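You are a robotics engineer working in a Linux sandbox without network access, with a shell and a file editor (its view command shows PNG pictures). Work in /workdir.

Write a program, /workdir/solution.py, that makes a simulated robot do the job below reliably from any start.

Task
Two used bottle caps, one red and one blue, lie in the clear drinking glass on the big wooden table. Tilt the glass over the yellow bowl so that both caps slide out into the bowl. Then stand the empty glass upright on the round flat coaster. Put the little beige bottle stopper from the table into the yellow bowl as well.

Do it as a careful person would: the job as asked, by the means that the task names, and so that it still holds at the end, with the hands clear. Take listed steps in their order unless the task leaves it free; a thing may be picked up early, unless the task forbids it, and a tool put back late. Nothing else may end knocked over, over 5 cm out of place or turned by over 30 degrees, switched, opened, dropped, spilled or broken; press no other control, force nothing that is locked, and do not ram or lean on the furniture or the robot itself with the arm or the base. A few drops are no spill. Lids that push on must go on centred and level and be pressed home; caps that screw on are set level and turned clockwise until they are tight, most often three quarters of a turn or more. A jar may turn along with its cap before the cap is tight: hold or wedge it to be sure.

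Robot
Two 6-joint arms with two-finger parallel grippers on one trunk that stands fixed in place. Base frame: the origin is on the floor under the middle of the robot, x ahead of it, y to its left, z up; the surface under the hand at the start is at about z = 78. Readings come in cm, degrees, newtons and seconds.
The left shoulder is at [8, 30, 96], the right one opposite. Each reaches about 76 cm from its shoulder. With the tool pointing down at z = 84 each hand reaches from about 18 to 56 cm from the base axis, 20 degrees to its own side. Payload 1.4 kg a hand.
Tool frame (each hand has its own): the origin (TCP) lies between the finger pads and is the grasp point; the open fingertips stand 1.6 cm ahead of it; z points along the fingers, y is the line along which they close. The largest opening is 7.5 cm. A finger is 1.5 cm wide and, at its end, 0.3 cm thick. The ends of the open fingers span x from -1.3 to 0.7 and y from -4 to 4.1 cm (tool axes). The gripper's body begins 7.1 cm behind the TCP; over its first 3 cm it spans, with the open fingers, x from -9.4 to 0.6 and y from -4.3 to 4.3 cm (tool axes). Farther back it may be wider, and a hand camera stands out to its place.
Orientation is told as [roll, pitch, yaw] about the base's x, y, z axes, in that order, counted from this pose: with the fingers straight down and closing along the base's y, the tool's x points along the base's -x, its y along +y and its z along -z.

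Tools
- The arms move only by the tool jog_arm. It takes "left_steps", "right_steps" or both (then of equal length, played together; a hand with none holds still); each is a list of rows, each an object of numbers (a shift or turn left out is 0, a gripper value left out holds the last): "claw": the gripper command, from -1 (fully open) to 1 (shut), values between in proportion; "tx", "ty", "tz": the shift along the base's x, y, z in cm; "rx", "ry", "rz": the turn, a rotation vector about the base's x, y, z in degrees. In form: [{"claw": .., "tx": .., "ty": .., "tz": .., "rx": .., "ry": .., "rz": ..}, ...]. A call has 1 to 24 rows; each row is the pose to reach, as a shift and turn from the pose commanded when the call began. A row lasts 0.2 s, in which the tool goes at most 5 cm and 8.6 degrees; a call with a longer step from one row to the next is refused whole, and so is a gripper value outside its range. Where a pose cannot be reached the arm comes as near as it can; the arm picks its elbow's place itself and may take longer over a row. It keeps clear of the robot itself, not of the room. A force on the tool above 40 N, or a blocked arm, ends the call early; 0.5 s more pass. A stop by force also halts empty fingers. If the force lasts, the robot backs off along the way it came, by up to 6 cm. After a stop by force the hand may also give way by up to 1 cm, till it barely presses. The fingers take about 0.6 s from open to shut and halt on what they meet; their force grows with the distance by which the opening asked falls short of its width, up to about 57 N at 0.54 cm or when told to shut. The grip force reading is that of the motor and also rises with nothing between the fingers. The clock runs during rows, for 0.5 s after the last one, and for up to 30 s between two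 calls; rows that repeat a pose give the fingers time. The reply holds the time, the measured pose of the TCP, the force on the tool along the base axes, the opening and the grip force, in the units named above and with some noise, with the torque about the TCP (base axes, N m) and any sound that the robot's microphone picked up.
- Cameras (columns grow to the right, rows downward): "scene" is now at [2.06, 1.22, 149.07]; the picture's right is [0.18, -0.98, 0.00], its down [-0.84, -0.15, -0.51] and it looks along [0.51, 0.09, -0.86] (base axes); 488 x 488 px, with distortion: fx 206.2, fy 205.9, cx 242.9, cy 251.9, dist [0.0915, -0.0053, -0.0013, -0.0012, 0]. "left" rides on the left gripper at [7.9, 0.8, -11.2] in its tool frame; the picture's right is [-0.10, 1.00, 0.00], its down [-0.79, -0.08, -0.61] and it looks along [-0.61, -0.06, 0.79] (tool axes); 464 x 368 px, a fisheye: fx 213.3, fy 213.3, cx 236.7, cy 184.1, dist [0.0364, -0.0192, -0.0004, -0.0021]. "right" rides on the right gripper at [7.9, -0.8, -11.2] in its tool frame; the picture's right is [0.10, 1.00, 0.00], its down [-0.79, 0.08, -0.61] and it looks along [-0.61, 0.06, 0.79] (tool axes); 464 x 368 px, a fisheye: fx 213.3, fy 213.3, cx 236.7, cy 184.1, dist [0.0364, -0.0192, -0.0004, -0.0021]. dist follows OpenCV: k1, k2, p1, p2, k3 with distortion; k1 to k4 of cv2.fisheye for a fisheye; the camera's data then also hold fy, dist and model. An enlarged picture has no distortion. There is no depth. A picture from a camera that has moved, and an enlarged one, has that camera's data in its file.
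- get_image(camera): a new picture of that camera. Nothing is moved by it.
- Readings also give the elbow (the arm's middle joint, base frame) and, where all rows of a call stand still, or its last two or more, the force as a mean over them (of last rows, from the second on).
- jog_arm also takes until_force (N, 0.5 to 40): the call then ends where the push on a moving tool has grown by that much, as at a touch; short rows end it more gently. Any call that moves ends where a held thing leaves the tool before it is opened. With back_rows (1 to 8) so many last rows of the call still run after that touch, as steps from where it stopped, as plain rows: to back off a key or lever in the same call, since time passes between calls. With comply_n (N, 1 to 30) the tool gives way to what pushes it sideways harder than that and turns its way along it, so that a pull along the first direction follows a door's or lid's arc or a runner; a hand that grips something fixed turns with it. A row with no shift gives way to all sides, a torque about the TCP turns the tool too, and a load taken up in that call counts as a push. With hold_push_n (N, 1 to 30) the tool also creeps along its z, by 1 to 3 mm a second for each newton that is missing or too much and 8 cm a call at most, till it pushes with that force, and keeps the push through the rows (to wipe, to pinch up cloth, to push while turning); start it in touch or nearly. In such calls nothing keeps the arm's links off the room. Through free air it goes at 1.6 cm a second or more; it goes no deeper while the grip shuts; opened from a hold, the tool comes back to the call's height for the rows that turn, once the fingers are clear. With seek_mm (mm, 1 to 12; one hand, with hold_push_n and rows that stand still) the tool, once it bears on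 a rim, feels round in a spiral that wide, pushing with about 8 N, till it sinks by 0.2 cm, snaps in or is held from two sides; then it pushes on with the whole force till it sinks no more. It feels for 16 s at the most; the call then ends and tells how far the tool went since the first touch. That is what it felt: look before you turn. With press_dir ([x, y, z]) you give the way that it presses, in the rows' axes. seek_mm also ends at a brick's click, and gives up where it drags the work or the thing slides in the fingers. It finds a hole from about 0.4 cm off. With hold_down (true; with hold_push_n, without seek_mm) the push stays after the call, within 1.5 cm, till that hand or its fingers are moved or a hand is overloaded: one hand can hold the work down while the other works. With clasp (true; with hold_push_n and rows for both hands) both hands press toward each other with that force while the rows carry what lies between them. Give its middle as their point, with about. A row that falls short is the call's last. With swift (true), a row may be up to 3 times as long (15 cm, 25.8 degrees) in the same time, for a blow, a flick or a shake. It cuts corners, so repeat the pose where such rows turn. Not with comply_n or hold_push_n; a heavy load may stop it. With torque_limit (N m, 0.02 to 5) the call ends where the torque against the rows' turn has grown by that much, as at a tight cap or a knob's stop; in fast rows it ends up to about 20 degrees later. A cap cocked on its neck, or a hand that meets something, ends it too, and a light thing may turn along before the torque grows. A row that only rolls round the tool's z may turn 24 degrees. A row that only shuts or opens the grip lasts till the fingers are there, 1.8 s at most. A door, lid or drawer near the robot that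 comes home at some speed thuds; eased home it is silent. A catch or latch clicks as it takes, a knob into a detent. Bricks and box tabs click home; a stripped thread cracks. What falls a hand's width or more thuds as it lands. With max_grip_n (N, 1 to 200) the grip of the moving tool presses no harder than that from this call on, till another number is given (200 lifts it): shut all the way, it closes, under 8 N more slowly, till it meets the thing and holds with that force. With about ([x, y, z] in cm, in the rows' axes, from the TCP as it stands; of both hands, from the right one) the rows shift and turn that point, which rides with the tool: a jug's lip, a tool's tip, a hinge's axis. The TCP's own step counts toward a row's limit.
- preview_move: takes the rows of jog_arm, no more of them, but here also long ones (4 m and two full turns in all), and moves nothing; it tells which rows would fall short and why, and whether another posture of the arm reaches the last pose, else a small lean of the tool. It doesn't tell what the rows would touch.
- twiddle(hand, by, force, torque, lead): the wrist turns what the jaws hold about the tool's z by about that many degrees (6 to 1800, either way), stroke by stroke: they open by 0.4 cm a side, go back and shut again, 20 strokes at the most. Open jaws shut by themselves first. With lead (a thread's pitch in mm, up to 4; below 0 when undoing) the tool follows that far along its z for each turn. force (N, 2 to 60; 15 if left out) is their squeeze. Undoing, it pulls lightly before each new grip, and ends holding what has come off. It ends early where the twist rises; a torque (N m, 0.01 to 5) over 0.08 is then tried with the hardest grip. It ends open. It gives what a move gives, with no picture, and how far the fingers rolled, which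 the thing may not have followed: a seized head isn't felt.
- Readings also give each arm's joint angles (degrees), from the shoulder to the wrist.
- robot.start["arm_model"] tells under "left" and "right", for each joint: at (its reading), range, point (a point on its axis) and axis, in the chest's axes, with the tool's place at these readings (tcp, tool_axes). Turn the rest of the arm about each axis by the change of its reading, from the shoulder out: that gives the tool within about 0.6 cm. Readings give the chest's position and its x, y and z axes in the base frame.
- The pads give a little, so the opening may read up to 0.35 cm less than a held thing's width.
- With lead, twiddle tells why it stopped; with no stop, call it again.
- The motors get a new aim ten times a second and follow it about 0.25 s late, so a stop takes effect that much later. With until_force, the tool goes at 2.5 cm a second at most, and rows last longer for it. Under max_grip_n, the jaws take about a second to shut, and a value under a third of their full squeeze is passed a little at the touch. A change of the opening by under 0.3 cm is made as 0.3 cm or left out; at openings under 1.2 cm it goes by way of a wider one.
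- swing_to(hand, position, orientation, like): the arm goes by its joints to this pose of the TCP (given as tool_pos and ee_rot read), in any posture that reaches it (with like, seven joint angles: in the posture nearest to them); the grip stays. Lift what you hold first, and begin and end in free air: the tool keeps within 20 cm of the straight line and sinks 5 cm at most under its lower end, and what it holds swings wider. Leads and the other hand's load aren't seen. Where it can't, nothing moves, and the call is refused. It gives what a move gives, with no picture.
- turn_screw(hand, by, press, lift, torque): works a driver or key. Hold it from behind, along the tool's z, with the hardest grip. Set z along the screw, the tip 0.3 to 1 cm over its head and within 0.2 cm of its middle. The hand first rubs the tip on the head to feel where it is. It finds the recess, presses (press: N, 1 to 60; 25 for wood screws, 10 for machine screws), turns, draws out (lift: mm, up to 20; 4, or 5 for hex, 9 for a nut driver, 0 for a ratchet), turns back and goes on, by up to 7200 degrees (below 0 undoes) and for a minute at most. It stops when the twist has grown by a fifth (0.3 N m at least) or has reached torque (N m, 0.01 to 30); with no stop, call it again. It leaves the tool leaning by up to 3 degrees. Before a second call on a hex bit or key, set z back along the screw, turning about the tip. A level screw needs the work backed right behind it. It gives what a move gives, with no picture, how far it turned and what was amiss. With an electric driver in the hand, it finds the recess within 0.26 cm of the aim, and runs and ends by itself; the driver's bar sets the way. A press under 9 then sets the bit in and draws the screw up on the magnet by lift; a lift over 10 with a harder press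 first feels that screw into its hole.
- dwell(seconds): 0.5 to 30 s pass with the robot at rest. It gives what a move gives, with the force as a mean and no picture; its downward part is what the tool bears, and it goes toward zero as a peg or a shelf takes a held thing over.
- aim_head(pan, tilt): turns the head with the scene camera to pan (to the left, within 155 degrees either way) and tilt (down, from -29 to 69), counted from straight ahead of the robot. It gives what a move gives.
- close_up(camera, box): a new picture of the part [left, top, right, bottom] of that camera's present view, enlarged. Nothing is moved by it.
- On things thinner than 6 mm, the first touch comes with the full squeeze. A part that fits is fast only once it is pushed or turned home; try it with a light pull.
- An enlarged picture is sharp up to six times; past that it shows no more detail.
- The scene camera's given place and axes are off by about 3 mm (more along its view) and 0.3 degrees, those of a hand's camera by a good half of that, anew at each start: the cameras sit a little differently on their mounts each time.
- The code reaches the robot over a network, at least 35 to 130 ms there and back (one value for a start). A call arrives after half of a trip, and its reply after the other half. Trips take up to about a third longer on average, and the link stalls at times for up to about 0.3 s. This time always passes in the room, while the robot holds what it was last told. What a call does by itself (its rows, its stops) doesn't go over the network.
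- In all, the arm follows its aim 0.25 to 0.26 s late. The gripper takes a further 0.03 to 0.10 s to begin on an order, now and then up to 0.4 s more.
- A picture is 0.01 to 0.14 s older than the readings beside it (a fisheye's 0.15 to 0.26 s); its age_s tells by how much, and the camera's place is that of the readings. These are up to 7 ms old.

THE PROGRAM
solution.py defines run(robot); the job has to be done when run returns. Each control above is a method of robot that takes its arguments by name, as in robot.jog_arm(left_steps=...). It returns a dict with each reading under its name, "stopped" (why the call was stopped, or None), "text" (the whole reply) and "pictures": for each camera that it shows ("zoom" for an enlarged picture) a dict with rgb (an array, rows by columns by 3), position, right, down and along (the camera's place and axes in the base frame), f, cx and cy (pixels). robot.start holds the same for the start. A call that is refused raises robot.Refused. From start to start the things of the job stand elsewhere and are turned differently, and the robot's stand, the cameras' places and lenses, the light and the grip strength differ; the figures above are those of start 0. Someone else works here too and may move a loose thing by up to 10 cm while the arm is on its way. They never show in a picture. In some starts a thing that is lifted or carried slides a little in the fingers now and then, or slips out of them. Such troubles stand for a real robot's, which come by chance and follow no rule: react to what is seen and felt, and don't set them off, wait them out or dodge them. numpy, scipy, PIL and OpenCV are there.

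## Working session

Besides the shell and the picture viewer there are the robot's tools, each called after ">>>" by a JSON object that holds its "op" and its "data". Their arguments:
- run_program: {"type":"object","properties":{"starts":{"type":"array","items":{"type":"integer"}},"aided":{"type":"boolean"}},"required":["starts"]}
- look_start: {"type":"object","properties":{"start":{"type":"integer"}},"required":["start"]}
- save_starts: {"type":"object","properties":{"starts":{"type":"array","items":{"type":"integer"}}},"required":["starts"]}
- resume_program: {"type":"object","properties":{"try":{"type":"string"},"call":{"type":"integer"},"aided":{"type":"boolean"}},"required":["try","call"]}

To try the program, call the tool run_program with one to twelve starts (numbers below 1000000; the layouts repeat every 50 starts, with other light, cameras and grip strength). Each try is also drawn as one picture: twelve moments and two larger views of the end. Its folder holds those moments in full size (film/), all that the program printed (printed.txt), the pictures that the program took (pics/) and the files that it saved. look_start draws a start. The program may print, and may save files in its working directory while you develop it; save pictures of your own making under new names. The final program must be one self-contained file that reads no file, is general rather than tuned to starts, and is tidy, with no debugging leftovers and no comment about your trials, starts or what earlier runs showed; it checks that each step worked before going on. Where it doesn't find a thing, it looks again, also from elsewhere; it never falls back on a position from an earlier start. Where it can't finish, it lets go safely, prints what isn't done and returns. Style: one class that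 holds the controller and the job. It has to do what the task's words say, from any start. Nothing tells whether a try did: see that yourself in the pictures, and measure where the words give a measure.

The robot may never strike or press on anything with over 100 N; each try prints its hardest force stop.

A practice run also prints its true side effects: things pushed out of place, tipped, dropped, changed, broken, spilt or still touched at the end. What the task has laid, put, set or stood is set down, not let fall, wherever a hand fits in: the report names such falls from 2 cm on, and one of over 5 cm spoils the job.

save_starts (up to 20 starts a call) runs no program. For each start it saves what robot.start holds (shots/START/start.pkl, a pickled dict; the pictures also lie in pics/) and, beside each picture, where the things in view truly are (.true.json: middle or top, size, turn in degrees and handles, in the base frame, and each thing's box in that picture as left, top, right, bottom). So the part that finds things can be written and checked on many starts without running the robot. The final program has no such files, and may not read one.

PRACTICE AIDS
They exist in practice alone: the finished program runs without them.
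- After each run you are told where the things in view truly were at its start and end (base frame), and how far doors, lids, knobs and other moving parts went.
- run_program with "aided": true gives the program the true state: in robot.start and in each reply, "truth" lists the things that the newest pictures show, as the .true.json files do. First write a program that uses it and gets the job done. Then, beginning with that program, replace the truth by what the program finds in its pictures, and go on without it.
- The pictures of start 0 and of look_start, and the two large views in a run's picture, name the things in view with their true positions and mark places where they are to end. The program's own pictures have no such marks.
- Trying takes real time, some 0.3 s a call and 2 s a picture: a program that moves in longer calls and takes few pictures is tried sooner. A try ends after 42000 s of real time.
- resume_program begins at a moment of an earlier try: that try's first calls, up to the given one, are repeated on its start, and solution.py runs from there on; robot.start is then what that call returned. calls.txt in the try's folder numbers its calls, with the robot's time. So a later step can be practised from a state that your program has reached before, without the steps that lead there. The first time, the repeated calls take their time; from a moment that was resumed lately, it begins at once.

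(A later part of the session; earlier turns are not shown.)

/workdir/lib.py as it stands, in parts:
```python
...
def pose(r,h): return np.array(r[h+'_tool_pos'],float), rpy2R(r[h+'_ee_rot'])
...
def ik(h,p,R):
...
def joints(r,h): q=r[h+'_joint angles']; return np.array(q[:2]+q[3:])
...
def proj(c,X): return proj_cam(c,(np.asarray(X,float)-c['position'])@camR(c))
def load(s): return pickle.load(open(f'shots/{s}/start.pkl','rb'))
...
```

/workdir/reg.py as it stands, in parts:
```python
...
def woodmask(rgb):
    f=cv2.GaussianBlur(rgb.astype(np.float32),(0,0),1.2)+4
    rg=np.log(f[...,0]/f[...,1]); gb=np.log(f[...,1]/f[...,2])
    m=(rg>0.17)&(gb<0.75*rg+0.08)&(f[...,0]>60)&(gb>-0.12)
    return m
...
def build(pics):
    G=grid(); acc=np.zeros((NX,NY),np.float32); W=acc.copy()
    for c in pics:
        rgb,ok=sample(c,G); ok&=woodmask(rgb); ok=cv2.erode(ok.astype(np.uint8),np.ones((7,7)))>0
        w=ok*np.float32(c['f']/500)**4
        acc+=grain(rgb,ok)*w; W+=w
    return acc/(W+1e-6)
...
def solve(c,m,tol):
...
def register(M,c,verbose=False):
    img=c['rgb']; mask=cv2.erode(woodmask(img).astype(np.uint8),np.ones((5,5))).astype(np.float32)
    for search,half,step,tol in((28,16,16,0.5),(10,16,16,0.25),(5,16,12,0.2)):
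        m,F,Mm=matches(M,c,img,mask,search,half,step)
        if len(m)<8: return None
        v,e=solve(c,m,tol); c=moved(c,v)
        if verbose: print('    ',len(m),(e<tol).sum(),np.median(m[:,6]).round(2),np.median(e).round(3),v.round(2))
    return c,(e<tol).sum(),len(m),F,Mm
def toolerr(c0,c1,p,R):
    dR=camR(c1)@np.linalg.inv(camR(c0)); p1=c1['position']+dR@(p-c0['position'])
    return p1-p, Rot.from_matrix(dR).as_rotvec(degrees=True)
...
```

>>> {"op": "run_program", "data": {"starts": [1,2,4,6,7,9,10,13,17,22,24,28], "aided": true}}

```text
start 1: the program ran to its end; ended at 53 s after 49 calls; force stops 0; side effects: none; picture: runs/007_start1/film.png
truly, at the start (base frame, cm): ribbed glass middle [51.0, 0.0, 82.7], turned 90.0 degrees; enamel bowl middle [59.5, 30.0, 81.1], turned 97.0 degrees; cork coaster middle [56.7, -14.9, 78.3], turned -83.0 degrees; cork middle [44.8, 3.5, 79.9], turned -66.0 degrees
truly, at the end (base frame, cm): ribbed glass middle [51.0, 0.0, 82.7], turned 90.0 degrees; enamel bowl middle [59.5, 30.0, 81.1], turned 97.0 degrees; cork coaster middle [56.7, -14.9, 78.3], turned -83.0 degrees; cork middle [44.8, 3.5, 79.9], turned -66.0 degrees
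left reg [-1.33  0.18  0.38] [ 0.17 -2.07 -3.23] (np.int64(301), 319)
right reg [ 1.03  0.7  -0.22] [2.13 0.54 3.53] (np.int64(19), 88)
ribbed glass [51.0, 0.0, 82.7]
enamel bowl [59.5, 30.0, 81.1]
cork coaster [56.7, -14.9, 78.3]
cork [44.8, 3.5, 79.9]

start 2: the program ran to its end; ended at 50 s after 49 calls; force stops 0; side effects: none; picture: runs/007_start2/film.png
truly, at the start (base frame, cm): ribbed glass middle [51.0, -5.0, 82.7], turned 90.0 degrees; enamel bowl middle [59.6, 27.6, 81.1], turned -115.0 degrees; cork coaster middle [47.9, -37.6, 78.3], turned 51.0 degrees; cork middle [53.0, 4.3, 79.9], turned -37.0 degrees
truly, at the end (base frame, cm): ribbed glass middle [51.0, -5.0, 82.7], turned 90.0 degrees; enamel bowl middle [59.6, 27.6, 81.1], turned -115.0 degrees; cork coaster middle [47.9, -37.6, 78.3], turned 51.0 degrees; cork middle [53.0, 4.3, 79.9], turned -37.0 degrees
left reg [-0.26  0.93 -0.17] [-0.18  0.15 -0.48] (np.int64(316), 335)
right reg [ 0.19 -0.01 -0.99] [-0.01  3.04  0.48] (np.int64(329), 339)
ribbed glass [51.0, -5.0, 82.7]
enamel bowl [59.6, 27.6, 81.1]
cork coaster [47.9, -37.6, 78.3]
cork [53.0, 4.3, 79.9]

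start 4: the program ran to its end; ended at 53 s after 49 calls; force stops 0; side effects: none; picture: runs/007_start4/film.png
truly, at the start (base frame, cm): ribbed glass middle [56.0, 0.0, 82.7], turned 90.0 degrees; enamel bowl middle [60.8, 15.8, 81.1], turned -15.0 degrees; cork coaster middle [52.3, -29.8, 78.3], turned 49.0 degrees; cork middle [48.7, 15.4, 79.9], turned 12.0 degrees
truly, at the end (base frame, cm): ribbed glass middle [56.0, 0.0, 82.7], turned 90.0 degrees; enamel bowl middle [60.8, 15.8, 81.1], turned -15.0 degrees; cork coaster middle [52.3, -29.8, 78.3], turned 49.0 degrees; cork middle [48.7, 15.4, 79.9], turned 12.0 degrees
left reg [ 0.15  0.45 -0.79] [-2.09  3.89  2.54] (np.int64(253), 271)
right reg [ 1.1  -0.74  0.61] [0.67 5.22 2.09] (np.int64(22), 82)
ribbed glass [56.0, 0.0, 82.7]
enamel bowl [60.8, 15.8, 81.1]
cork coaster [52.3, -29.8, 78.3]
cork [48.7, 15.4, 79.9]

start 6: the program ran to its end; ended at 50 s after 49 calls; force stops 0; side effects: none; picture: runs/007_start6/film.png
truly, at the start (base frame, cm): ribbed glass middle [51.0, 5.0, 82.7], turned 90.0 degrees; enamel bowl middle [59.1, 19.5, 81.1], turned -110.0 degrees; cork coaster middle [50.0, -7.4, 78.3], turned 18.0 degrees; cork middle [42.4, 8.6, 79.9], turned -79.0 degrees; bread cloth middle [81.1, -46.9, 86.2], its own corners [[107.3, -56.4, 78.1], [88.9, -22.1, 78.1], [56.1, -36.7, 78.1], [73.3, -71.3, 78.1]], 56% lying open
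truly, at the end (base frame, cm): ribbed glass middle [51.0, 5.0, 82.7], turned 90.0 degrees; enamel bowl middle [59.1, 19.5, 81.1], turned -110.0 degrees; cork coaster middle [50.0, -7.4, 78.3], turned 18.0 degrees; cork middle [42.4, 8.6, 79.9], turned -79.0 degrees
left reg [-0.26 -0.41  0.66] [ 0.13 -2.26 -0.45] (np.int64(146), 202)
right reg [-0.45  0.7   0.72] [-0.74 -2.86  0.87] (np.int64(224), 257)
ribbed glass [51.0, 5.0, 82.7]
enamel bowl [59.1, 19.5, 81.1]
cork coaster [50.0, -7.4, 78.3]
cork [42.4, 8.6, 79.9]

start 7: the program ran to its end; ended at 53 s after 49 calls; force stops 0; side effects: none; picture: runs/007_start7/film.png
truly, at the start (base frame, cm): ribbed glass middle [56.0, -5.0, 82.7], turned 90.0 degrees; enamel bowl middle [72.5, 22.2, 81.1], turned 119.0 degrees; cork coaster middle [49.2, -27.2, 78.3], turned 28.0 degrees; cork middle [49.6, -5.4, 79.9], turned -62.0 degrees
truly, at the end (base frame, cm): ribbed glass middle [56.0, -5.0, 82.7], turned 90.0 degrees; enamel bowl middle [72.5, 22.2, 81.1], turned 119.0 degrees; cork coaster middle [49.2, -27.2, 78.3], turned 28.0 degrees; cork middle [49.6, -5.4, 79.9], turned -62.0 degrees
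left reg [ 0.41 -0.09 -0.73] [ 1.28  0.82 -1.76] (np.int64(292), 301)
right reg [ 0.36 -0.61 -0.27] [-2.39 -0.52  0.62] (np.int64(298), 322)
ribbed glass [56.0, -5.0, 82.7]
enamel bowl [72.5, 22.2, 81.1]
cork coaster [49.2, -27.2, 78.3]
cork [49.6, -5.4, 79.9]

start 9: the program ran to its end; ended at 50 s after 49 calls; force stops 0; side effects: none; picture: runs/007_start9/film.png
truly, at the start (base frame, cm): ribbed glass middle [56.0, -5.0, 82.7], turned 90.0 degrees; enamel bowl middle [50.6, 11.5, 81.1], turned 20.0 degrees; cork coaster middle [68.9, -21.8, 78.3], turned 85.0 degrees; cork middle [46.7, -7.0, 79.9], turned 8.0 degrees
truly, at the end (base frame, cm): ribbed glass middle [56.0, -5.0, 82.7], turned 90.0 degrees; enamel bowl middle [50.6, 11.5, 81.1], turned 20.0 degrees; cork coaster middle [68.9, -21.8, 78.3], turned 85.0 degrees; cork middle [46.7, -7.0, 79.9], turned 8.0 degrees
left reg [ 0.21 -0.37 -0.06] [-0.02  0.03  0.7 ] (np.int64(183), 194)
right reg [-0.15  0.04  0.88] [ 1.   -1.67 -0.58] (np.int64(187), 217)
ribbed glass [56.0, -5.0, 82.7]
enamel bowl [50.6, 11.5, 81.1]
cork coaster [68.9, -21.8, 78.3]
cork [46.7, -7.0, 79.9]

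start 10: the program ran to its end; ended at 54 s after 49 calls; force stops 0; side effects: none; picture: runs/007_start10/film.png
truly, at the start (base frame, cm): ribbed glass middle [51.0, 0.0, 82.7], turned 90.0 degrees; enamel bowl middle [49.4, 20.2, 81.1], turned -2.0 degrees; cork coaster middle [60.1, -14.4, 78.3], turned 63.0 degrees; cork middle [55.0, 9.7, 79.9], turned -136.0 degrees
truly, at the end (base frame, cm): ribbed glass middle [51.0, 0.0, 82.7], turned 90.0 degrees; enamel bowl middle [49.4, 20.2, 81.1], turned -2.0 degrees; cork coaster middle [60.1, -14.4, 78.3], turned 63.0 degrees; cork middle [55.0, 9.7, 79.9], turned -136.0 degrees
left reg [ 0.46  0.25 -0.56] [ 1.27  0.59 -0.81] (np.int64(205), 243)
right reg [ 0.02 -0.27  0.07] [ 0.57  1.36 -2.32] (np.int64(209), 220)
ribbed glass [51.0, 0.0, 82.7]
enamel bowl [49.4, 20.2, 81.1]
cork coaster [60.1, -14.4, 78.3]
cork [55.0, 9.7, 79.9]

start 13: the program ran to its end; ended at 53 s after 49 calls; force stops 0; side effects: none; picture: runs/007_start13/film.png
truly, at the start (base frame, cm): ribbed glass middle [51.0, 0.0, 82.7], turned 90.0 degrees; enamel bowl middle [57.5, 31.1, 81.1], turned 45.0 degrees; cork coaster middle [43.8, -32.0, 78.3], turned 76.0 degrees; cork middle [43.8, 0.1, 79.9], turned 119.0 degrees
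truly, at the end (base frame, cm): ribbed glass middle [51.0, 0.0, 82.7], turned 90.0 degrees; enamel bowl middle [57.5, 31.1, 81.1], turned 45.0 degrees; cork coaster middle [43.8, -32.0, 78.3], turned 76.0 degrees; cork middle [43.8, 0.1, 79.9], turned 119.0 degrees
left reg [-0.47 -0.69  0.48] [-0.9  -1.67  1.18] (np.int64(330), 347)
right reg [-0.46 -0.33  0.39] [-0.59 -1.81 -0.16] (np.int64(286), 299)
ribbed glass [51.0, 0.0, 82.7]
enamel bowl [57.5, 31.1, 81.1]
cork coaster [43.8, -32.0, 78.3]
cork [43.8, 0.1, 79.9]

start 17: the program ran to its end; ended at 54 s after 49 calls; force stops 0; side effects: none; picture: runs/007_start17/film.png
truly, at the start (base frame, cm): ribbed glass middle [56.0, 5.0, 82.7], turned 90.0 degrees; enamel bowl middle [65.6, 35.6, 81.1], turned 106.0 degrees; cork coaster middle [67.6, -10.1, 78.3], turned 140.0 degrees; cork middle [46.3, 19.8, 79.9], turned 169.0 degrees
truly, at the end (base frame, cm): ribbed glass middle [56.0, 5.0, 82.7], turned 90.0 degrees; enamel bowl middle [65.6, 35.6, 81.1], turned 106.0 degrees; cork coaster middle [67.6, -10.1, 78.3], turned 140.0 degrees; cork middle [46.3, 19.8, 79.9], turned 169.0 degrees
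left reg [-0.06  0.48 -0.02] [-1.72  0.52  2.61] (np.int64(341), 385)
right reg [0.08 0.26 0.01] [-0.37 -1.21  2.39] (np.int64(214), 241)
ribbed glass [56.0, 5.0, 82.7]
enamel bowl [65.6, 35.6, 81.1]
cork coaster [67.6, -10.1, 78.3]
cork [46.3, 19.8, 79.9]

start 22: the program ran to its end; ended at 50 s after 49 calls; force stops 0; side effects: none; picture: runs/007_start22/film.png
truly, at the start (base frame, cm): ribbed glass middle [51.0, 0.0, 82.7], turned 90.0 degrees; enamel bowl middle [43.1, 23.5, 81.1], turned 150.0 degrees; cork coaster middle [60.5, -13.0, 78.3], turned 78.0 degrees; cork middle [47.5, 6.3, 79.9], turned 150.0 degrees
truly, at the end (base frame, cm): ribbed glass middle [51.0, 0.0, 82.7], turned 90.0 degrees; enamel bowl middle [43.1, 23.5, 81.1], turned 150.0 degrees; cork coaster middle [60.5, -13.0, 78.3], turned 78.0 degrees; cork middle [47.5, 6.3, 79.9], turned 150.0 degrees
left reg [ 0.16  0.21 -0.56] [ 4.78 -0.97 -2.9 ] (np.int64(340), 364)
right reg [-0.22 -0.38 -0.3 ] [ 1.13  1.48 -2.44] (np.int64(224), 249)
ribbed glass [51.0, 0.0, 82.7]
enamel bowl [43.1, 23.5, 81.1]
cork coaster [60.5, -13.0, 78.3]
cork [47.5, 6.3, 79.9]

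start 24: the program ran to its end; ended at 50 s after 49 calls; force stops 0; side effects: none; picture: runs/007_start24/film.png
truly, at the start (base frame, cm): ribbed glass middle [46.0, 0.0, 82.7], turned 90.0 degrees; enamel bowl middle [42.5, 24.3, 81.1], turned -101.0 degrees; cork coaster middle [37.9, -18.5, 78.3], turned 2.0 degrees; cork middle [41.5, 13.2, 79.9], turned 5.0 degrees; bread cloth middle [76.1, -51.9, 86.2], its own corners [[102.3, -61.4, 78.1], [83.9, -27.1, 78.1], [51.1, -41.7, 78.1], [68.3, -76.3, 78.1]], 56% lying open; bread basket middle [76.0, -52.0, 82.6], turned 90.0 degrees
truly, at the end (base frame, cm): ribbed glass middle [46.0, 0.0, 82.7], turned 90.0 degrees; enamel bowl middle [42.5, 24.3, 81.1], turned -101.0 degrees; used crown cap middle [46.3, -0.2, 79.8], turned -110.0 degrees; cork coaster middle [37.9, -18.5, 78.3], turned 2.0 degrees; cork middle [41.5, 13.2, 79.9], turned 5.0 degrees
left reg [-0.61  0.44  0.57] [-1.36 -0.82  2.45] (np.int64(276), 298)
right reg [ 0.43 -0.04 -1.3 ] [-3.12  1.64  0.38] (np.int64(302), 311)
ribbed glass [46.0, 0.0, 82.7]
enamel bowl [42.5, 24.3, 81.1]
cork coaster [37.9, -18.5, 78.3]
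cork [41.5, 13.2, 79.9]

start 28: the program ran to its end; ended at 49 s after 49 calls; force stops 0; side effects: none; picture: runs/007_start28/film.png
truly, at the start (base frame, cm): ribbed glass middle [46.0, 5.0, 82.7], turned 90.0 degrees; enamel bowl middle [45.3, 27.8, 81.1], turned -147.0 degrees; cork coaster middle [46.6, -8.9, 78.3], turned 53.0 degrees; cork middle [36.0, 14.6, 79.9], turned -87.0 degrees; bread cloth middle [76.1, -46.9, 86.2], its own corners [[102.3, -56.4, 78.1], [83.9, -22.1, 78.1], [51.1, -36.7, 78.1], [68.3, -71.3, 78.1]], 56% lying open; bread basket middle [76.0, -47.0, 82.6], turned 90.0 degrees
truly, at the end (base frame, cm): ribbed glass middle [46.0, 5.0, 82.7], turned 90.0 degrees; enamel bowl middle [45.3, 27.8, 81.1], turned -147.0 degrees; used crown cap middle [46.3, 4.8, 79.8], turned -110.0 degrees; cork coaster middle [46.6, -8.9, 78.3], turned 53.0 degrees; cork middle [36.0, 14.6, 79.9], turned -87.0 degrees
left reg [0.43 0.58 0.26] [ 1.22 -0.69  1.04] (np.int64(258), 268)
right reg [ 0.67 -0.66 -0.77] [-2.11  0.81  3.64] (np.int64(235), 270)
ribbed glass [46.0, 5.0, 82.7]
enamel bowl [45.3, 27.8, 81.1]
cork coaster [46.6, -8.9, 78.3]
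cork [36.0, 14.6, 79.9]
```

```bash
cd /workdir; cat > t5.py <<'E'
from reg import *
from PIL import Image
import glob
ims=[]
for s in (1,4,6):
    log=pickle.load(open(f'runs/007_start{s}/log.pkl','rb'))
    def pics(tag): return [(list(r['pictures'].values())[0],st) for n,r,st in log if n==tag]
    c=pics('hand')[1 if s!=6 else 0][0]; a=c['rgb'].copy(); b=a.copy(); b[~woodmask(a)]=(0,0,255)
    ims.append(np.vstack([a,b])[::2,::2])
Image.fromarray(np.hstack(ims)).save('v/m0.png')
np.set_printoptions(linewidth=200,suppress=True)
for f in sorted(glob.glob('runs/007_*/hist.pkl')):
    H=pickle.load(open(f,'rb')); out=[]
    for h in('left','right'):
        L=np.array([q-qc for hh,qc,q,*_ in H if hh==h]); 
        up=(L[-14]+L[-2])/2; dn=L[-3]
        out.append(f"{h[0]} b {((dn-up)/2).round(2)} c {((dn+up)/2).round(1)}")
    print(f[9:17],*out)
print(L[-15:].round(2).T)
E
python3 t5.py
```

```text
start1/h l b [0.05 0.5  0.4  0.5  0.17 0.27] c [-0.1 -0.1  0.4 -0.2 -0.1  0. ] r b [0.15 0.63 0.55 0.27 0.15 0.37] c [ 0.1 -0.1  0.2 -0.2  0.1  0. ]
start10/ l b [0.3  0.43 0.33 0.37 0.48 0.3 ] c [ 0.1 -0.1  0.5 -0.4  0.  -0. ] r b [0.25 0.58 0.45 0.45 0.38 0.47] c [-0.   0.1  0.  -0.2  0.   0.1]
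start13/ l b [0.1  0.4  0.55 0.4  0.23 0.32] c [-0.2  0.   0.1 -0.  -0.  -0.1] r b [0.17 0.65 0.33 0.42 0.25 0.42] c [-0.1  0.1 -0.3  0.4  0.   0.1]
start17/ l b [0.18 0.65 0.42 0.35 0.27 0.35] c [-0.   0.   0.3 -0.3  0.  -0.1] r b [0.15 0.68 0.15 0.5  0.3  0.32] c [-0.   0.1 -0.  -0.   0.  -0.1]
start2/h l b [0.37 0.4  0.32 0.65 0.5  0.45] c [ 0.2 -0.1  0.1  0.3  0.1  0. ] r b [0.08 0.33 0.82 0.25 0.2  0.27] c [ 0.2 -0.1  0.2 -0.   0.3  0.1]
start22/ l b [0.22 0.5  0.4  0.62 0.5  0.3 ] c [ 0.1  0.1  0.2 -0.2  0.2  0.2] r b [0.12 0.55 0.38 0.6  0.22 0.3 ] c [-0.  -0.   0.2 -0.   0.1 -0.1]
start24/ l b [0.12 0.58 0.43 0.4  0.2  0.4 ] c [-0.1  0.2 -0.2  0.2 -0.1 -0.1] r b [0.15 0.5  0.43 0.52 0.38 0.25] c [-0.1  0.2 -0.2  0.2  0.  -0.1]
start28/ l b [0.17 0.43 0.3  0.45 0.17 0.22] c [-0.1  0.1 -0.   0.1 -0.1  0.1] r b [0.35 0.47 0.4  0.5  0.52 0.18] c [0.2 0.  0.  0.  0.3 0. ]
start4/h l b [0.32 0.72 0.38 0.47 0.57 0.2 ] c [-0.1  0.2 -0.1 -0.  -0.1 -0. ] r b [0.25 0.62 0.28 0.67 0.35 0.4 ] c [-0.  -0.1  0.3 -0.2 -0.1 -0. ]
start6/h l b [0.15 0.38 0.4  0.6  0.35 0.25] c [ 0.1  0.1 -0.1  0.1  0.2  0. ] r b [0.05 0.5  0.6  0.4  0.12 0.35] c [-0.   0.2 -0.3  0.3  0.1  0. ]
start7/h l b [0.2  0.68 0.43 0.35 0.38 0.2 ] c [ 0.   0.2 -0.2  0.2  0.  -0.1] r b [0.28 0.62 0.35 0.5  0.52 0.33] c [ 0.1  0.2  0.1 -0.1  0.1  0.1]
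start9/h l b [0.15 0.73 0.23 0.5  0.2  0.3 ] c [-0.   0.1 -0.1  0.1  0.1  0. ] r b [0.23 0.55 0.58 0.45 0.25 0.2 ] c [-0.1  0.2 -0.1  0.   0.1 -0.2]
[[ 0.03 -0.37 -0.17  0.03  0.13  0.33  0.23  0.43  0.43  0.23  0.23  0.13  0.13 -0.27  0.1 ]
 [ 0.79 -0.31 -0.21 -0.31 -0.01  0.29  0.59  0.79  0.99  0.99  0.89  0.69  0.79 -0.31  0.4 ]
 [ 0.21 -0.49 -0.39 -0.39 -0.09  0.21  0.21  0.31  0.51  0.21  0.31  0.31  0.51 -0.79  1.  ]
 [-0.5  -0.6  -0.    0.2   0.4   0.2   0.4   0.3   0.2   0.3   0.3   0.3   0.5  -0.2  -1.1 ]
 [ 0.1  -0.3  -0.1  -0.1   0.1   0.4   0.1   0.4   0.6   0.1   0.3   0.1   0.3  -0.1   0.5 ]
 [ 0.2  -0.4  -0.1  -0.3   0.2   0.5   0.3   0.5   0.6   0.2   0.4   0.2   0.   -0.4   0.4 ]]
```

View /workdir/v/m0.png

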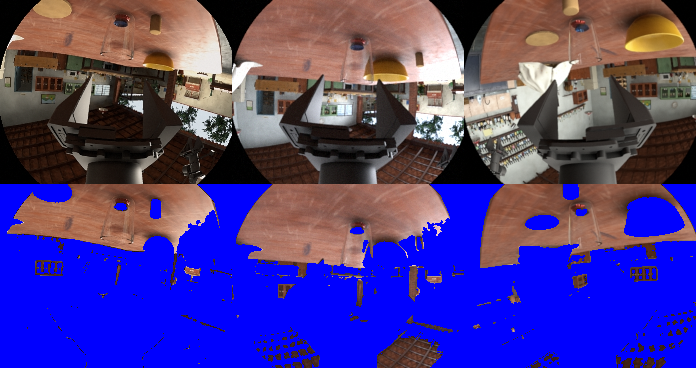

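```bash
cd /workdir; cat > t6.py <<'E'
from reg import *
from PIL import Image
import glob
np.set_printoptions(linewidth=200,suppress=True)
ims=[]
for f in sorted(glob.glob('runs/007_*/log.pkl')):
    log=pickle.load(open(f,'rb')); T={}
    for n,r,st in log:
        for t in r.get('truth',[]): T[t['name']]=t
    def pics(tag): return [(list(r['pictures'].values())[0],st) for n,r,st in log if n==tag]
    out=[]
    for n,dz in(('enamel bowl',-2),('enamel bowl',2),('cork coaster',0),('cork',1.9),('cork',-1)):
        c=pics(n)[0][0]; f_=cv2.GaussianBlur(c['rgb'].astype(np.float32),(0,0),2)+4
        rg=np.log(f_[...,0]/f_[...,1]); gb=np.log(f_[...,1]/f_[...,2]); u=proj(c,np.array(T[n]['centre'])+[3*(dz==2),0,dz]).round().astype(int)
        if not out: out.append(f"wood {np.median(rg):.2f} {np.median(gb):.2f}")
        out.append(f"| {rg[u[1],u[0]]:.2f} {gb[u[1],u[0]]:.2f}")
    print(f[9:17],*out)
    ims.append(pics('ribbed glass')[0][0]['rgb'][120:370,120:370])
Image.fromarray(np.vstack([np.hstack(ims[:6]),np.hstack(ims[6:])])).save('v/m0.png')
log=pickle.load(open('runs/006_start0/log.pkl','rb'))
M=build([c for c,_ in pics('mosaic')])
for n,r,st in log:
    if n in('start','hand','pourhand'):
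        c=r['pictures']['left']; o=register(M,c); p,R=pose(st,'left'); dp,dr=toolerr(c,o[0],p,R)
        print(n,(ik('left',p+dp,Rot.from_rotvec(dr*D).as_matrix()@R)-joints(st,'left')).round(1),joints(st,'left').round())
E
python3 t6.py
```

```text
start1/l wood 0.33 0.21 | 0.20 0.73 | 0.30 1.51 | 0.19 0.40 | 0.19 0.38 | 0.21 0.40
start10/ wood 0.35 0.15 | 0.23 0.86 | 0.28 1.21 | 0.19 0.35 | 0.21 0.34 | 0.36 0.42
start13/ wood 0.38 0.21 | 0.26 0.75 | 0.36 1.43 | 0.23 0.41 | 0.24 0.40 | 0.28 0.40
start17/ wood 0.39 0.18 | 0.25 1.01 | 0.33 1.38 | 0.24 0.36 | 0.24 0.36 | 0.51 0.52
start2/l wood 0.26 0.20 | 0.13 0.82 | 0.20 1.34 | 0.13 0.40 | 0.13 0.39 | 0.31 0.48
start22/ wood 0.37 0.22 | 0.22 0.71 | 0.32 1.47 | 0.23 0.40 | 0.23 0.41 | 0.34 0.45
start24/ wood 0.41 0.19 | 0.28 0.71 | 0.37 1.43 | 0.28 0.38 | 0.29 0.39 | 0.44 0.48
start28/ wood 0.38 0.22 | 0.27 0.87 | 0.33 1.29 | 0.24 0.44 | 0.24 0.43 | 0.45 0.55
start4/l wood 0.37 0.19 | 0.26 0.82 | 0.32 1.23 | 0.22 0.38 | 0.22 0.38 | 0.35 0.40
start6/l wood 0.43 0.24 | 0.31 0.85 | 0.39 1.41 | 0.29 0.43 | 0.27 0.44 | 0.38 0.48
start7/l wood 0.36 0.15 | 0.24 1.03 | 0.30 1.38 | 0.19 0.34 | 0.19 0.33 | 0.22 0.33
start9/l wood 0.36 0.22 | 0.19 0.72 | 0.30 1.32 | 0.21 0.38 | 0.21 0.38 | 0.31 0.41
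start [-0.3  0.4 -1.2  1.7  1.1  0.2] [-0. 27. 93. 60. 90. -0.]
hand [-0.7 -0.1  0.5  1.   0.7  0.1] [ 34.  24. 127. -28.  90.   0.]
hand [-1.  -0.1  0.5  0.8  0.6  0. ] [ 34.  25. 127. -29.  89.  -0.]
hand [-0.8  0.1  0.7  0.5  0.5 -0. ] [ 35.  35. 114. -28.  89.  -0.]
hand [-0.5  0.1  0.6  0.7  0.9  0.1] [ 35.  37. 111. -26.  89.  -0.]
hand [-0.4  0.   0.6  0.6  1.1  0.1] [ 34.  37. 110. -26.  89.  -0.]
hand [-0.4  0.   0.6  0.9  0.9  0.1] [ 34.  37. 110. -26.  89.  -0.]
hand [-0.3 -0.   1.   0.7  0.7  0. ] [ 34.  25. 102.  -2.  89.  -0.]
pourhand [-0.5  1.9 -4.   3.2  0.7  0. ] [ 14.  52.  52.  61. 114. -82.]
pourhand [-0.4  1.5 -3.6  3.   0.8  0.1] [ 17.  53.  55.  57. 124. -82.]
pourhand [-0.3  1.3 -3.   2.5  0.8 -0.1] [ 19.  54.  55.  57. 130. -81.]
pourhand [-0.4  1.5 -3.4  2.6  0.8 -0. ] [ 20.  56.  55.  56. 136. -81.]
pourhand [-0.3  1.2 -2.8  2.2  0.8 -0.2] [ 22.  58.  54.  56. 142. -81.]
pourhand [-0.2  1.5 -3.4  2.4  0.9 -0.2] [ 23.  60.  52.  58. 148. -81.]
pourhand [-0.2  1.2 -2.8  1.6  0.9 -0.5] [ 24.  62.  51.  58. 154. -81.]
hand [-0.7 -0.   0.7  0.9  0.7 -0.3] [ 34.  25. 100.  -0.  89.  -1.]
hand [-0.8  0.2  0.6  0.6  0.5 -0. ] [ 34.  21. 127. -25.  89.  -0.]
```

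View /workdir/v/m0.png

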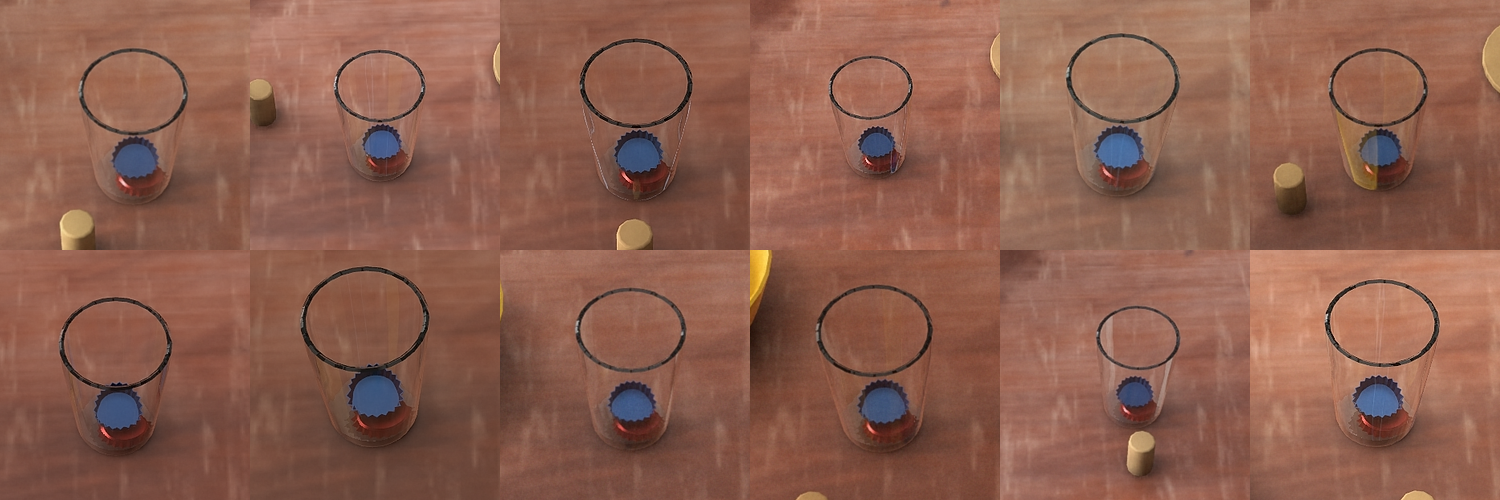

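```bash
cd /workdir; cat > main.py <<'E'
"""Pour two bottle caps from a glass into a bowl, stand the glass on a coaster and
put a cork into the bowl.

The head camera finds the things and maps the grain of the table top. Matching a
hand camera's picture with that map tells where the hand truly is. Poses are 4 x 4
matrices in the base frame, lengths are in cm and angles in degrees.
"""
import itertools

import cv2
import numpy as np
from scipy.optimize import least_squares
from scipy.spatial.transform import Rotation

HANDS = ("left", "right")
TABLE = 78.0
# Things as solids of revolution: radius at the foot, radius at the top, height.
SOLIDS = {
    "glass": (2.4, 3.35, 9.3),
    "bowl": (4.4, 7.35, 6.1),
    "coaster": (4.7, 4.7, 0.6),
    "cork": (1.1, 1.1, 3.8),
}
BOWL_FLOOR = 0.45
OPENING = 7.5
PARKED = np.array([-35.0, 0.0, 70.0, 60.0, 90.0, 0.0])
# How far each joint trails its command, and how far it sags under the glass.
FRICTION = np.array([0.2, 0.55, 0.42, 0.45, 0.3, 0.3])
SAG = np.array([0.0, 0.45, 0.4, 0.3, 0.0, 0.0])
# The map of the table top: its corner, the side of a cell and its size in cells.
MAP_CORNER, CELL, MAP_SIZE = np.array([15.0, -70.0]), 0.125, (720, 1120)


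# ---------------------------------------------------------------- geometry

def shift(x=0.0, y=0.0, z=0.0):
    pose = np.eye(4)
    pose[:3, 3] = x, y, z
    return pose


def turn(axis, angle):
    """The turn about the x, y or z axis."""
    i, j = {"x": (1, 2), "y": (2, 0), "z": (0, 1)}[axis]
    pose = np.eye(4)
    pose[i, i] = pose[j, j] = np.cos(np.radians(angle))
    pose[j, i] = np.sin(np.radians(angle))
    pose[i, j] = -pose[j, i]
    return pose


def apply(pose, points):
    return np.asarray(points, float) @ pose[:3, :3].T + pose[:3, 3]


def difference(start, end):
    """The shift and the rotation vector that lead from one pose to another."""
    spin = Rotation.from_matrix(end[:3, :3] @ start[:3, :3].T).as_rotvec(degrees=True)
    return np.r_[end[:3, 3] - start[:3, 3], spin]


def displaced(pose, change):
    """The pose, shifted and turned about its own origin."""
    result = pose.copy()
    result[:3, 3] += change[:3]
    result[:3, :3] = Rotation.from_rotvec(change[3:], degrees=True).as_matrix() @ pose[:3, :3]
    return result


def row_count(change, step, angle):
    return int(max(np.linalg.norm(change[:3]) / step, np.linalg.norm(change[3:]) / angle)) + 1


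def tilt_of(pose):
    return np.degrees(np.arccos(np.clip(pose[2, 2], -1, 1)))


def solid_points(name, rings=2, count=24):
    """Points on the wall of a thing that stands at the origin."""
    foot, top, height = SOLIDS[name]
    angle = np.linspace(0, 2 * np.pi, count, endpoint=False)
    return np.vstack([
        np.c_[r * np.cos(angle), r * np.sin(angle), np.full(count, z)]
        for r, z in zip(np.linspace(foot, top, rings), np.linspace(0, height, rings))])


def hand_points(gap):
    """Points on the fingers, the gripper's body and the camera, in the tool frame."""
    points = []
    for z in np.linspace(1.6, -7.1, 10):
        edge = np.interp(-z, [-1.6, 2.5, 3.6, 4.5, 5.8], [-0.6, -3.9, -6.0, -8.0, -8.9])
        thick = np.interp(-z, [-1.6, 5.8], [0.3, 2.7])
        across = np.linspace(edge, 0.7, int((0.7 - edge) / 1.5) + 2)
        faces = [gap / 2, -gap / 2, gap / 2 + thick, -gap / 2 - thick]
        points += itertools.product(across, faces, [z])
    points += itertools.product(np.linspace(-9.4, 0.6, 7), np.linspace(-4.3, 4.3, 7), [-7.1, -9.0])
    points += [(-4.4 + 3.2 * np.cos(a), 3.2 * np.sin(a), z)
               for a in np.arange(10) * np.pi / 5 for z in np.arange(-10.0, -21.0, -2.0)]
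    points += itertools.product(np.arange(-1.0, 8.0, 1.5), [-1.0, 1.0], [-11.3, -12.7])
    points += itertools.product([6.9, 8.6, 10.3], [-2.1, 0.0, 2.1], [-10.5, -12.1, -13.7])
    return np.array(points)


def distance_to(name, place, points):
    """Signed distance of points from a standing thing; the bowl is hollow."""
    foot, top, height = SOLIDS[name]
    r = np.hypot(points[:, 0] - place[0], points[:, 1] - place[1])
    z = points[:, 2] - place[2]
    if name == "bowl":
        along = np.clip(((r - foot) * (top - foot) + z * height) / ((top - foot) ** 2 + height ** 2), 0, 1)
        return np.hypot(r - foot - along * (top - foot), z - along * height) - 0.3
    out, over = r - top, z - height
    return np.where((out > 0) & (over > 0), np.hypot(out, over), np.maximum(out, over))


# ---------------------------------------------------------------- pictures

def camera_pose(picture):
    pose = shift(*picture["position"])
    axes = np.column_stack([picture[key] for key in ("right", "down", "along")])
    pose[:3, :3] = Rotation.from_matrix(axes).as_matrix()
    return pose


def project(picture, points):
    """Pixels of points of the base frame; those far off the lens's axis get -1."""
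    local = apply(np.linalg.inv(picture["pose"]), points)
    x, y, z = local[..., 0], local[..., 1], local[..., 2]
    visible = z > 0.4 * np.linalg.norm(local, axis=-1)
    u, v = x / np.maximum(z, 1e-3), y / np.maximum(z, 1e-3)
    r2 = u * u + v * v + 1e-12
    if picture.get("model") == "fisheye":
        angle = np.arctan(np.sqrt(r2))
        gain = angle * np.polyval([*picture["dist"][::-1], 1], angle ** 2) / np.sqrt(r2)
        u, v = u * gain, v * gain
    elif picture.get("model") == "radial":
        k1, k2, p1, p2, k3 = picture["dist"]
        gain = np.polyval([k3, k2, k1, 1], r2)
        u, v = (u * gain + 2 * p1 * u * v + p2 * (r2 + 2 * u * u),
                v * gain + p1 * (r2 + 2 * v * v) + 2 * p2 * u * v)
    pixels = np.stack([picture["cx"] + picture["f"] * u,
                       picture["cy"] + picture.get("fy", picture["f"]) * v], -1)
    return np.where(visible[..., None], pixels, -1.0)


def level_grid(corner, size, z, cell=CELL):
    x, y = np.meshgrid(*[c + cell * np.arange(n) for c, n in zip(corner, size)], indexing="ij")
    return np.dstack([x, y, np.full_like(x, z)])


def sample(picture, layer, points):
    """The values of a picture's layer at a grid of points; zero where it doesn't reach."""
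    pixels = project(picture, points).astype(np.float32)
    return cv2.remap(layer.astype(np.float32), pixels[..., 0], pixels[..., 1], cv2.INTER_LINEAR)


def through(picture, points, z):
    """Where the camera's rays through points meet the level z."""
    eye = picture["pose"][:3, 3]
    rays = np.asarray(points, float) - eye
    return eye + rays * (z - eye[2]) / np.minimum(rays[..., 2:], -1e-3)


def layers(picture):
    """Brightness and colour classes, taken relative to the wood in the same picture."""
    rgb = cv2.GaussianBlur(picture["rgb"].astype(np.float32), (0, 0), 0.9) + 4
    warm, sallow = np.log(rgb[..., 0] / rgb[..., 1]), np.log(rgb[..., 1] / rgb[..., 2])
    lit = rgb.max(axis=2) > 45
    likely = lit & (warm > 0.15) & (sallow < 0.8 * warm + 0.08) & (sallow > -0.1)
    usual = [np.median(a[likely]) if likely.sum() > 500 else b for a, b in ((warm, 0.37), (sallow, 0.2))]
    warm, sallow = warm - usual[0], sallow - usual[1]
    yellow = sallow - 0.6 * warm
    grey = np.log(picture["rgb"].astype(np.float32) @ np.float32([0.3, 0.5, 0.2]) + 8)
    return {
        "grey": grey,
        "wood": lit & (abs(yellow) < 0.135) & (warm > -0.22) & (warm < 0.3),
        "tan": (yellow >= 0.135) & (yellow < 0.48) & (warm > -0.27) & (rgb[..., 0] > 30),
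        "yellow": lit & (yellow >= 0.42) & (warm > -0.3),
        "red": lit & (warm > 0.33) & (sallow < 0.5 * warm - 0.12),
        "blue": lit & (warm + sallow < -0.95),
    }


def grain(grey, valid):
    """The fine pattern of the wood with even contrast."""
    weight = valid.astype(np.float32)

    def blur(values, sigma):
        return (cv2.GaussianBlur(values * weight, (0, 0), sigma)
                / (cv2.GaussianBlur(weight, (0, 0), sigma) + 1e-4))

    detail = blur(grey, 0.9) - blur(grey, 7)
    return np.clip(detail / (np.sqrt(blur(detail ** 2, 14)) + 0.004), -3, 3) * weight


def peak(scores):
    """The best score and its place in cells, interpolated."""
    _, best, _, (j, i) = cv2.minMaxLoc(scores)
    place = np.array([i, j], float)
    if not (0 < i < scores.shape[0] - 1 and 0 < j < scores.shape[1] - 1):
        return 0.0, place
    for k, (a, b) in enumerate([(scores[i - 1, j], scores[i + 1, j]), (scores[i, j - 1], scores[i, j + 1])]):
        place[k] += (b - a) / (2 * (2 * best - a - b) + 1e-9)
    return best, place


def outline_kernel(offsets, band):
    """Weights that are positive just inside the hull of these points and negative just outside."""
    half = int((abs(offsets).max() + band) / CELL) + 2
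    hull = cv2.convexHull((offsets[:, ::-1] / CELL * 4 + half * 4 + 1.5).round().astype(np.int32))
    body = cv2.fillConvexPoly(np.zeros((8 * half + 4,) * 2, np.uint8), hull, 1)
    depth = (cv2.distanceTransform(body, cv2.DIST_L2, 5)
             - cv2.distanceTransform(1 - body, cv2.DIST_L2, 5)) * CELL / 4
    inner, outer = (depth > 0) & (depth < band), (depth <= 0) & (depth > -band)
    kernel = (inner / inner.sum() - outer / outer.sum()).astype(np.float32) * 8
    return cv2.resize(kernel, (2 * half + 1,) * 2, interpolation=cv2.INTER_AREA)


def find_outline(picture, evidence, points, centre, reach, band):
    """Score and place of the solid, given by points about its foot, that fits the evidence best."""
    level = TABLE + points[:, 2].max() * 0.6
    place = np.r_[centre[:2], TABLE]
    for radius in (reach, 2.0):
        anchor = through(picture, place + [0, 0, level - TABLE], level)[:2]
        offsets = through(picture, place + points, level)[:, :2] - anchor
        if abs(offsets).max() > 25:
            return 0.0, place
        kernel = outline_kernel(offsets, band)
        cells = int(radius / CELL)
        margin = cells + len(kernel) // 2
        seen = sample(picture, evidence, level_grid(anchor - margin * CELL, [2 * margin + 1] * 2, level))
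        score, at = peak(cv2.matchTemplate(seen, kernel, cv2.TM_CCORR))
        place = place + [*(at - cells) * CELL, 0]
    return score, place


def find_rim(picture, centre, reach, foot=TABLE):
    """Score and place of the standing glass, from the thin dark ring of its rim."""
    _, radius, height = SOLIDS["glass"]
    cells, half = int(reach / CELL), int(radius / CELL) + 4
    grid = level_grid(centre[:2] - (cells + half) * CELL, [2 * (cells + half) + 1] * 2, foot + height)
    grey = sample(picture, picture["grey"], grid)
    dark = cv2.morphologyEx(grey, cv2.MORPH_BLACKHAT, cv2.getStructuringElement(cv2.MORPH_ELLIPSE, (7, 7)))
    off = abs(np.hypot(*np.mgrid[-half:half + 1, -half:half + 1]) * CELL - (radius - 0.11))
    ring, beside = np.exp(-(off / 0.1) ** 2), np.exp(-((off - 0.42) / 0.1) ** 2)
    kernel = (ring / ring.sum() - beside / beside.sum()).astype(np.float32)
    score, at = peak(cv2.matchTemplate(np.clip(dark / 0.35, 0, 1), kernel, cv2.TM_CCORR))
    return score, np.r_[centre[:2] + (at - cells) * CELL, foot]


def find(picture, name, centre, reach):
    """Score (1 for a perfect fit) and place of a standing thing near centre."""
    if name == "glass":
        return find_rim(picture, centre, reach)
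    own = picture["yellow" if name == "bowl" else "tan"]
    evidence = own.astype(np.float32) - picture["wood"]
    if name == "cork":
        evidence -= picture["yellow"] & ~own
    return find_outline(picture, evidence, solid_points(name), centre, reach, 0.5 if name == "cork" else 0.9)


def match_grain(pattern, picture, search, step):
    """Pairs of table points, as a picture places them and as the map has them, with scores."""
    eye = picture["pose"][:3, 3]
    height, half = eye[2] - TABLE, 16
    middle = (eye[:2] + 8 * picture["pose"][:2, 2] - MAP_CORNER) / CELL
    extent = min(30, 2.4 * height + 6) / CELL
    low = np.clip(middle - extent, 0, MAP_SIZE).astype(int)
    high = np.clip(middle + extent, 0, MAP_SIZE).astype(int)
    if (high - low).min() < 2 * (half + search):
        return np.zeros((0, 7))
    grid = level_grid(MAP_CORNER + low * CELL, high - low, TABLE)
    valid = sample(picture, cv2.erode(picture["wood"].astype(np.uint8), np.ones((5, 5))), grid) > 0.99
    valid &= np.linalg.norm(grid - eye, axis=2) < 3.4 * height
    seen = grain(sample(picture, picture["grey"], grid), valid)
    known = np.pad(pattern, search)[low[0]:, low[1]:]
    pairs = []
    for i, j in itertools.product(*[range(half, n - half, step) for n in seen.shape]):
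        patch = np.s_[i - half:i + half + 1, j - half:j + half + 1]
        if valid[patch].mean() > 0.75:
            window = known[i - half:i + half + 1 + 2 * search, j - half:j + half + 1 + 2 * search]
            score, at = peak(cv2.matchTemplate(window, seen[patch], cv2.TM_CCORR_NORMED))
            if score > 0.3:
                pairs.append([*grid[i, j], *(grid[i, j] + [*(at - search) * CELL, 0]), score])
    return np.reshape(pairs, (-1, 7))


def fit_camera(picture, pairs, tolerance):
    """The camera's pose that most pairs agree with, and how many do."""
    start = picture["pose"]
    local = apply(np.linalg.inv(start), pairs[:, :3])
    score = pairs[:, 6]

    def misses(change):
        pose = displaced(start, change)
        return (through({"pose": pose}, apply(pose, local), TABLE) - pairs[:, 3:6])[:, :2]

    base = misses(np.zeros(6))
    slope = np.stack([(misses(0.01 * e) - base) / 0.01 for e in np.eye(6)], -1)
    prior = np.array([0.06] * 3 + [0.025] * 3)
    random, guesses = np.random.default_rng(0), []
    for _ in range(300):
        chosen = random.choice(len(pairs), 3, replace=False)
        a = slope[chosen].reshape(-1, 6)
        guesses.append(-np.linalg.solve(a.T @ a + np.diag(prior ** 2), a.T @ base[chosen].ravel()))
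    guess = max(guesses, key=lambda g: score @ np.exp(-((base + slope @ g) ** 2).sum(1) / tolerance ** 2))
    change = least_squares(lambda c: np.r_[(misses(c) * score[:, None]).ravel(), 0.1 * prior * c],
                           guess, loss="cauchy", f_scale=tolerance / 4).x
    return displaced(start, change), int((np.linalg.norm(misses(change), axis=1) < tolerance).sum())


def register(pattern, picture):
    """The true pose of the camera that took a picture of the table, or None."""
    for nod in (0, 4, -4, 8, -8):
        trial = dict(picture, pose=picture["pose"] @ turn("x", nod))
        for search, step, tolerance in ((28, 14, 0.5), (12, 14, 0.3), (5, 11, 0.2)):
            pairs = match_grain(pattern, trial, search, step)
            if len(pairs) < 8:
                break
            trial["pose"], agreeing = fit_camera(trial, pairs, tolerance)
        else:
            if agreeing >= max(14, 0.6 * len(pairs)):
                return trial["pose"]
    return None
E
cat > t7.py <<'E'
import glob,pickle,time
from main import *
import lib
np.set_printoptions(linewidth=200,suppress=True,precision=2)
def prep(c): c=dict(c,pose=camera_pose(c)); c.update(layers(c)); return c
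for f in sorted(glob.glob('runs/007_*/log.pkl')):
    log=pickle.load(open(f,'rb')); T={}
    for n,r,st in log:
        for t in r.get('truth',[]): T[t['name']]=t
    def pics(tag): return [(prep(list(r['pictures'].values())[0]),st) for n,r,st in log if n==tag]
    mos=[c for c,_ in pics('mosaic')]; out=[]
    for n,m in(('glass','ribbed glass'),('bowl','enamel bowl'),('coaster','cork coaster'),('cork','cork')):
        res=sorted([find(c,n,np.array([55,y,78.]),27) for c,y in zip(mos,(30,0,-30))],key=lambda a:-a[0]); t=np.array(T[m]['centre'])
        false=max([s for s,p in res if np.linalg.norm(p[:2]-t[:2])>2]+[0])
        s,p=find(pics(m)[0][0],n,t+[3,2,0],12)
        out.append(f"{n} {res[0][0]:.2f}/{false:.2f}/{s:.2f} {(p-t)[:2]}")
    G=level_grid(MAP_CORNER,MAP_SIZE,TABLE); acc=0;W=0
    for c in mos:
        v=sample(c,cv2.erode(c['wood'].astype(np.uint8),np.ones((5,5))),G)>0.99; acc=acc+grain(sample(c,c['grey'],G),v); W=W+v
    M=(acc/np.maximum(W,1)).astype(np.float32); t0=time.time()
    for c,st in pics('hand'):
        P=register(M,c); out.append('None' if P is None else str(difference(c['pose'],P)[3:].round(0)))
    out.append(str([round(find(c,'glass',np.array(T['ribbed glass']['centre']),12)[0],2) for c,_ in pics('pre')]))
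    print(f[14:16],*out,round(time.time()-t0,1))
E
python3 t7.py
```

```text
1/ glass 0.83/0.16/0.81 [-0.61 -0.32] bowl 0.57/0.16/0.61 [-0.39 -0.31] coaster 0.93/0.25/0.94 [-0.59 -0.28] cork 0.84/0.37/0.87 [-0.58 -0.23] [ 0. -2. -3.] [-1. -5.  2.] [0.48, 0.52] 1.8
10 glass 0.79/0.14/0.79 [ 0.76 -0.08] bowl 0.52/0.18/0.55 [0.66 0.38] coaster 0.91/0.22/0.93 [ 0.98 -0.29] cork 0.81/0.36/0.86 [0.78 0.04] [ 1.  1. -1.] [ 1.  1. -2.] [0.46, 0.37] 0.9
13 glass 0.83/0.13/0.82 [-0.16 -0.43] bowl 0.66/0.16/0.70 [-0.25 -0.81] coaster 0.94/0.23/0.95 [-0.01 -0.32] cork 0.84/0.36/0.85 [-0.08 -0.42] [-1. -2.  1.] [-1. -2. -0.] [0.38, 0.43] 1.0
17 glass 0.83/0.21/0.82 [0.29 0.17] bowl 0.58/0.18/0.62 [0.5  0.23] coaster 0.91/0.25/0.92 [0.32 0.23] cork 0.79/0.35/0.82 [0.4  0.25] [-2.  1.  3.] [-0. -1.  2.] [0.43, 0.24] 1.0
2/ glass 0.83/0.13/0.83 [0.17 0.69] bowl 0.58/0.12/0.62 [0.42 0.86] coaster 0.93/0.22/0.95 [0.12 0.71] cork 0.82/0.36/0.85 [0.22 0.78] [-0.  0. -0.] [-0.  3.  0.] [0.41, 0.42] 1.0
22 glass 0.86/0.15/0.83 [-0.18 -0.24] bowl 0.60/0.16/0.63 [-0.28 -0.34] coaster 0.93/0.24/0.94 [-0.06 -0.21] cork 0.82/0.36/0.84 [-0.19 -0.25] [ 5. -1. -3.] [ 1.  2. -2.] [0.51, 0.41] 1.0
24 glass 0.80/0.13/0.81 [-0.35  0.54] bowl 0.69/0.16/0.72 [-0.32  0.32] coaster 0.94/0.20/0.94 [-0.16  0.66] cork 0.78/0.36/0.81 [-0.27  0.45] [-1. -1.  2.] [-3.  2.  0.] [0.5, 0.52] 1.0
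28 glass 0.79/0.14/0.80 [0.79 0.26] bowl 0.60/0.17/0.62 [0.82 0.54] coaster 0.93/0.22/0.95 [0.91 0.19] cork 0.86/0.36/0.85 [0.66 0.35] [ 1. -1.  1.] [-2.  1.  4.] [0.53, 0.52] 0.9
4/ glass 0.85/0.14/0.83 [ 0.2  -0.37] bowl 0.55/0.18/0.58 [ 0.47 -0.33] coaster 0.91/0.19/0.94 [ 0.08 -0.45] cork 0.85/0.37/0.86 [ 0.2  -0.24] [-2.  4.  3.] [-2.  7. -1.] [0.44, 0.4] 1.4
6/ glass 0.85/0.15/0.82 [-0.04 -0.16] bowl 0.59/0.18/0.65 [-0.03 -0.32] coaster 0.94/0.23/0.94 [-0.03 -0.11] cork 0.86/0.37/0.89 [-0.02 -0.12] [ 0. -2. -0.] [-1. -3.  1.] [0.44, 0.29] 0.8
7/ glass 0.90/0.11/0.85 [ 0.32 -0.53] bowl 0.51/0.16/0.57 [ 0.67 -0.55] coaster 0.91/0.22/0.94 [ 0.37 -0.55] cork 0.84/0.30/0.85 [ 0.38 -0.47] [ 1.  1. -2.] [-2. -1.  1.] [0.41, 0.3] 1.1
9/ glass 0.86/0.10/0.86 [ 0.22 -0.15] bowl 0.59/0.14/0.63 [ 0.14 -0.29] coaster 0.93/0.17/0.94 [ 0.49 -0.2 ] cork 0.81/0.44/0.84 [ 0.23 -0.2 ] [0. 0. 1.] [ 1. -2. -1.] [0.33, 0.35] 1.0
```

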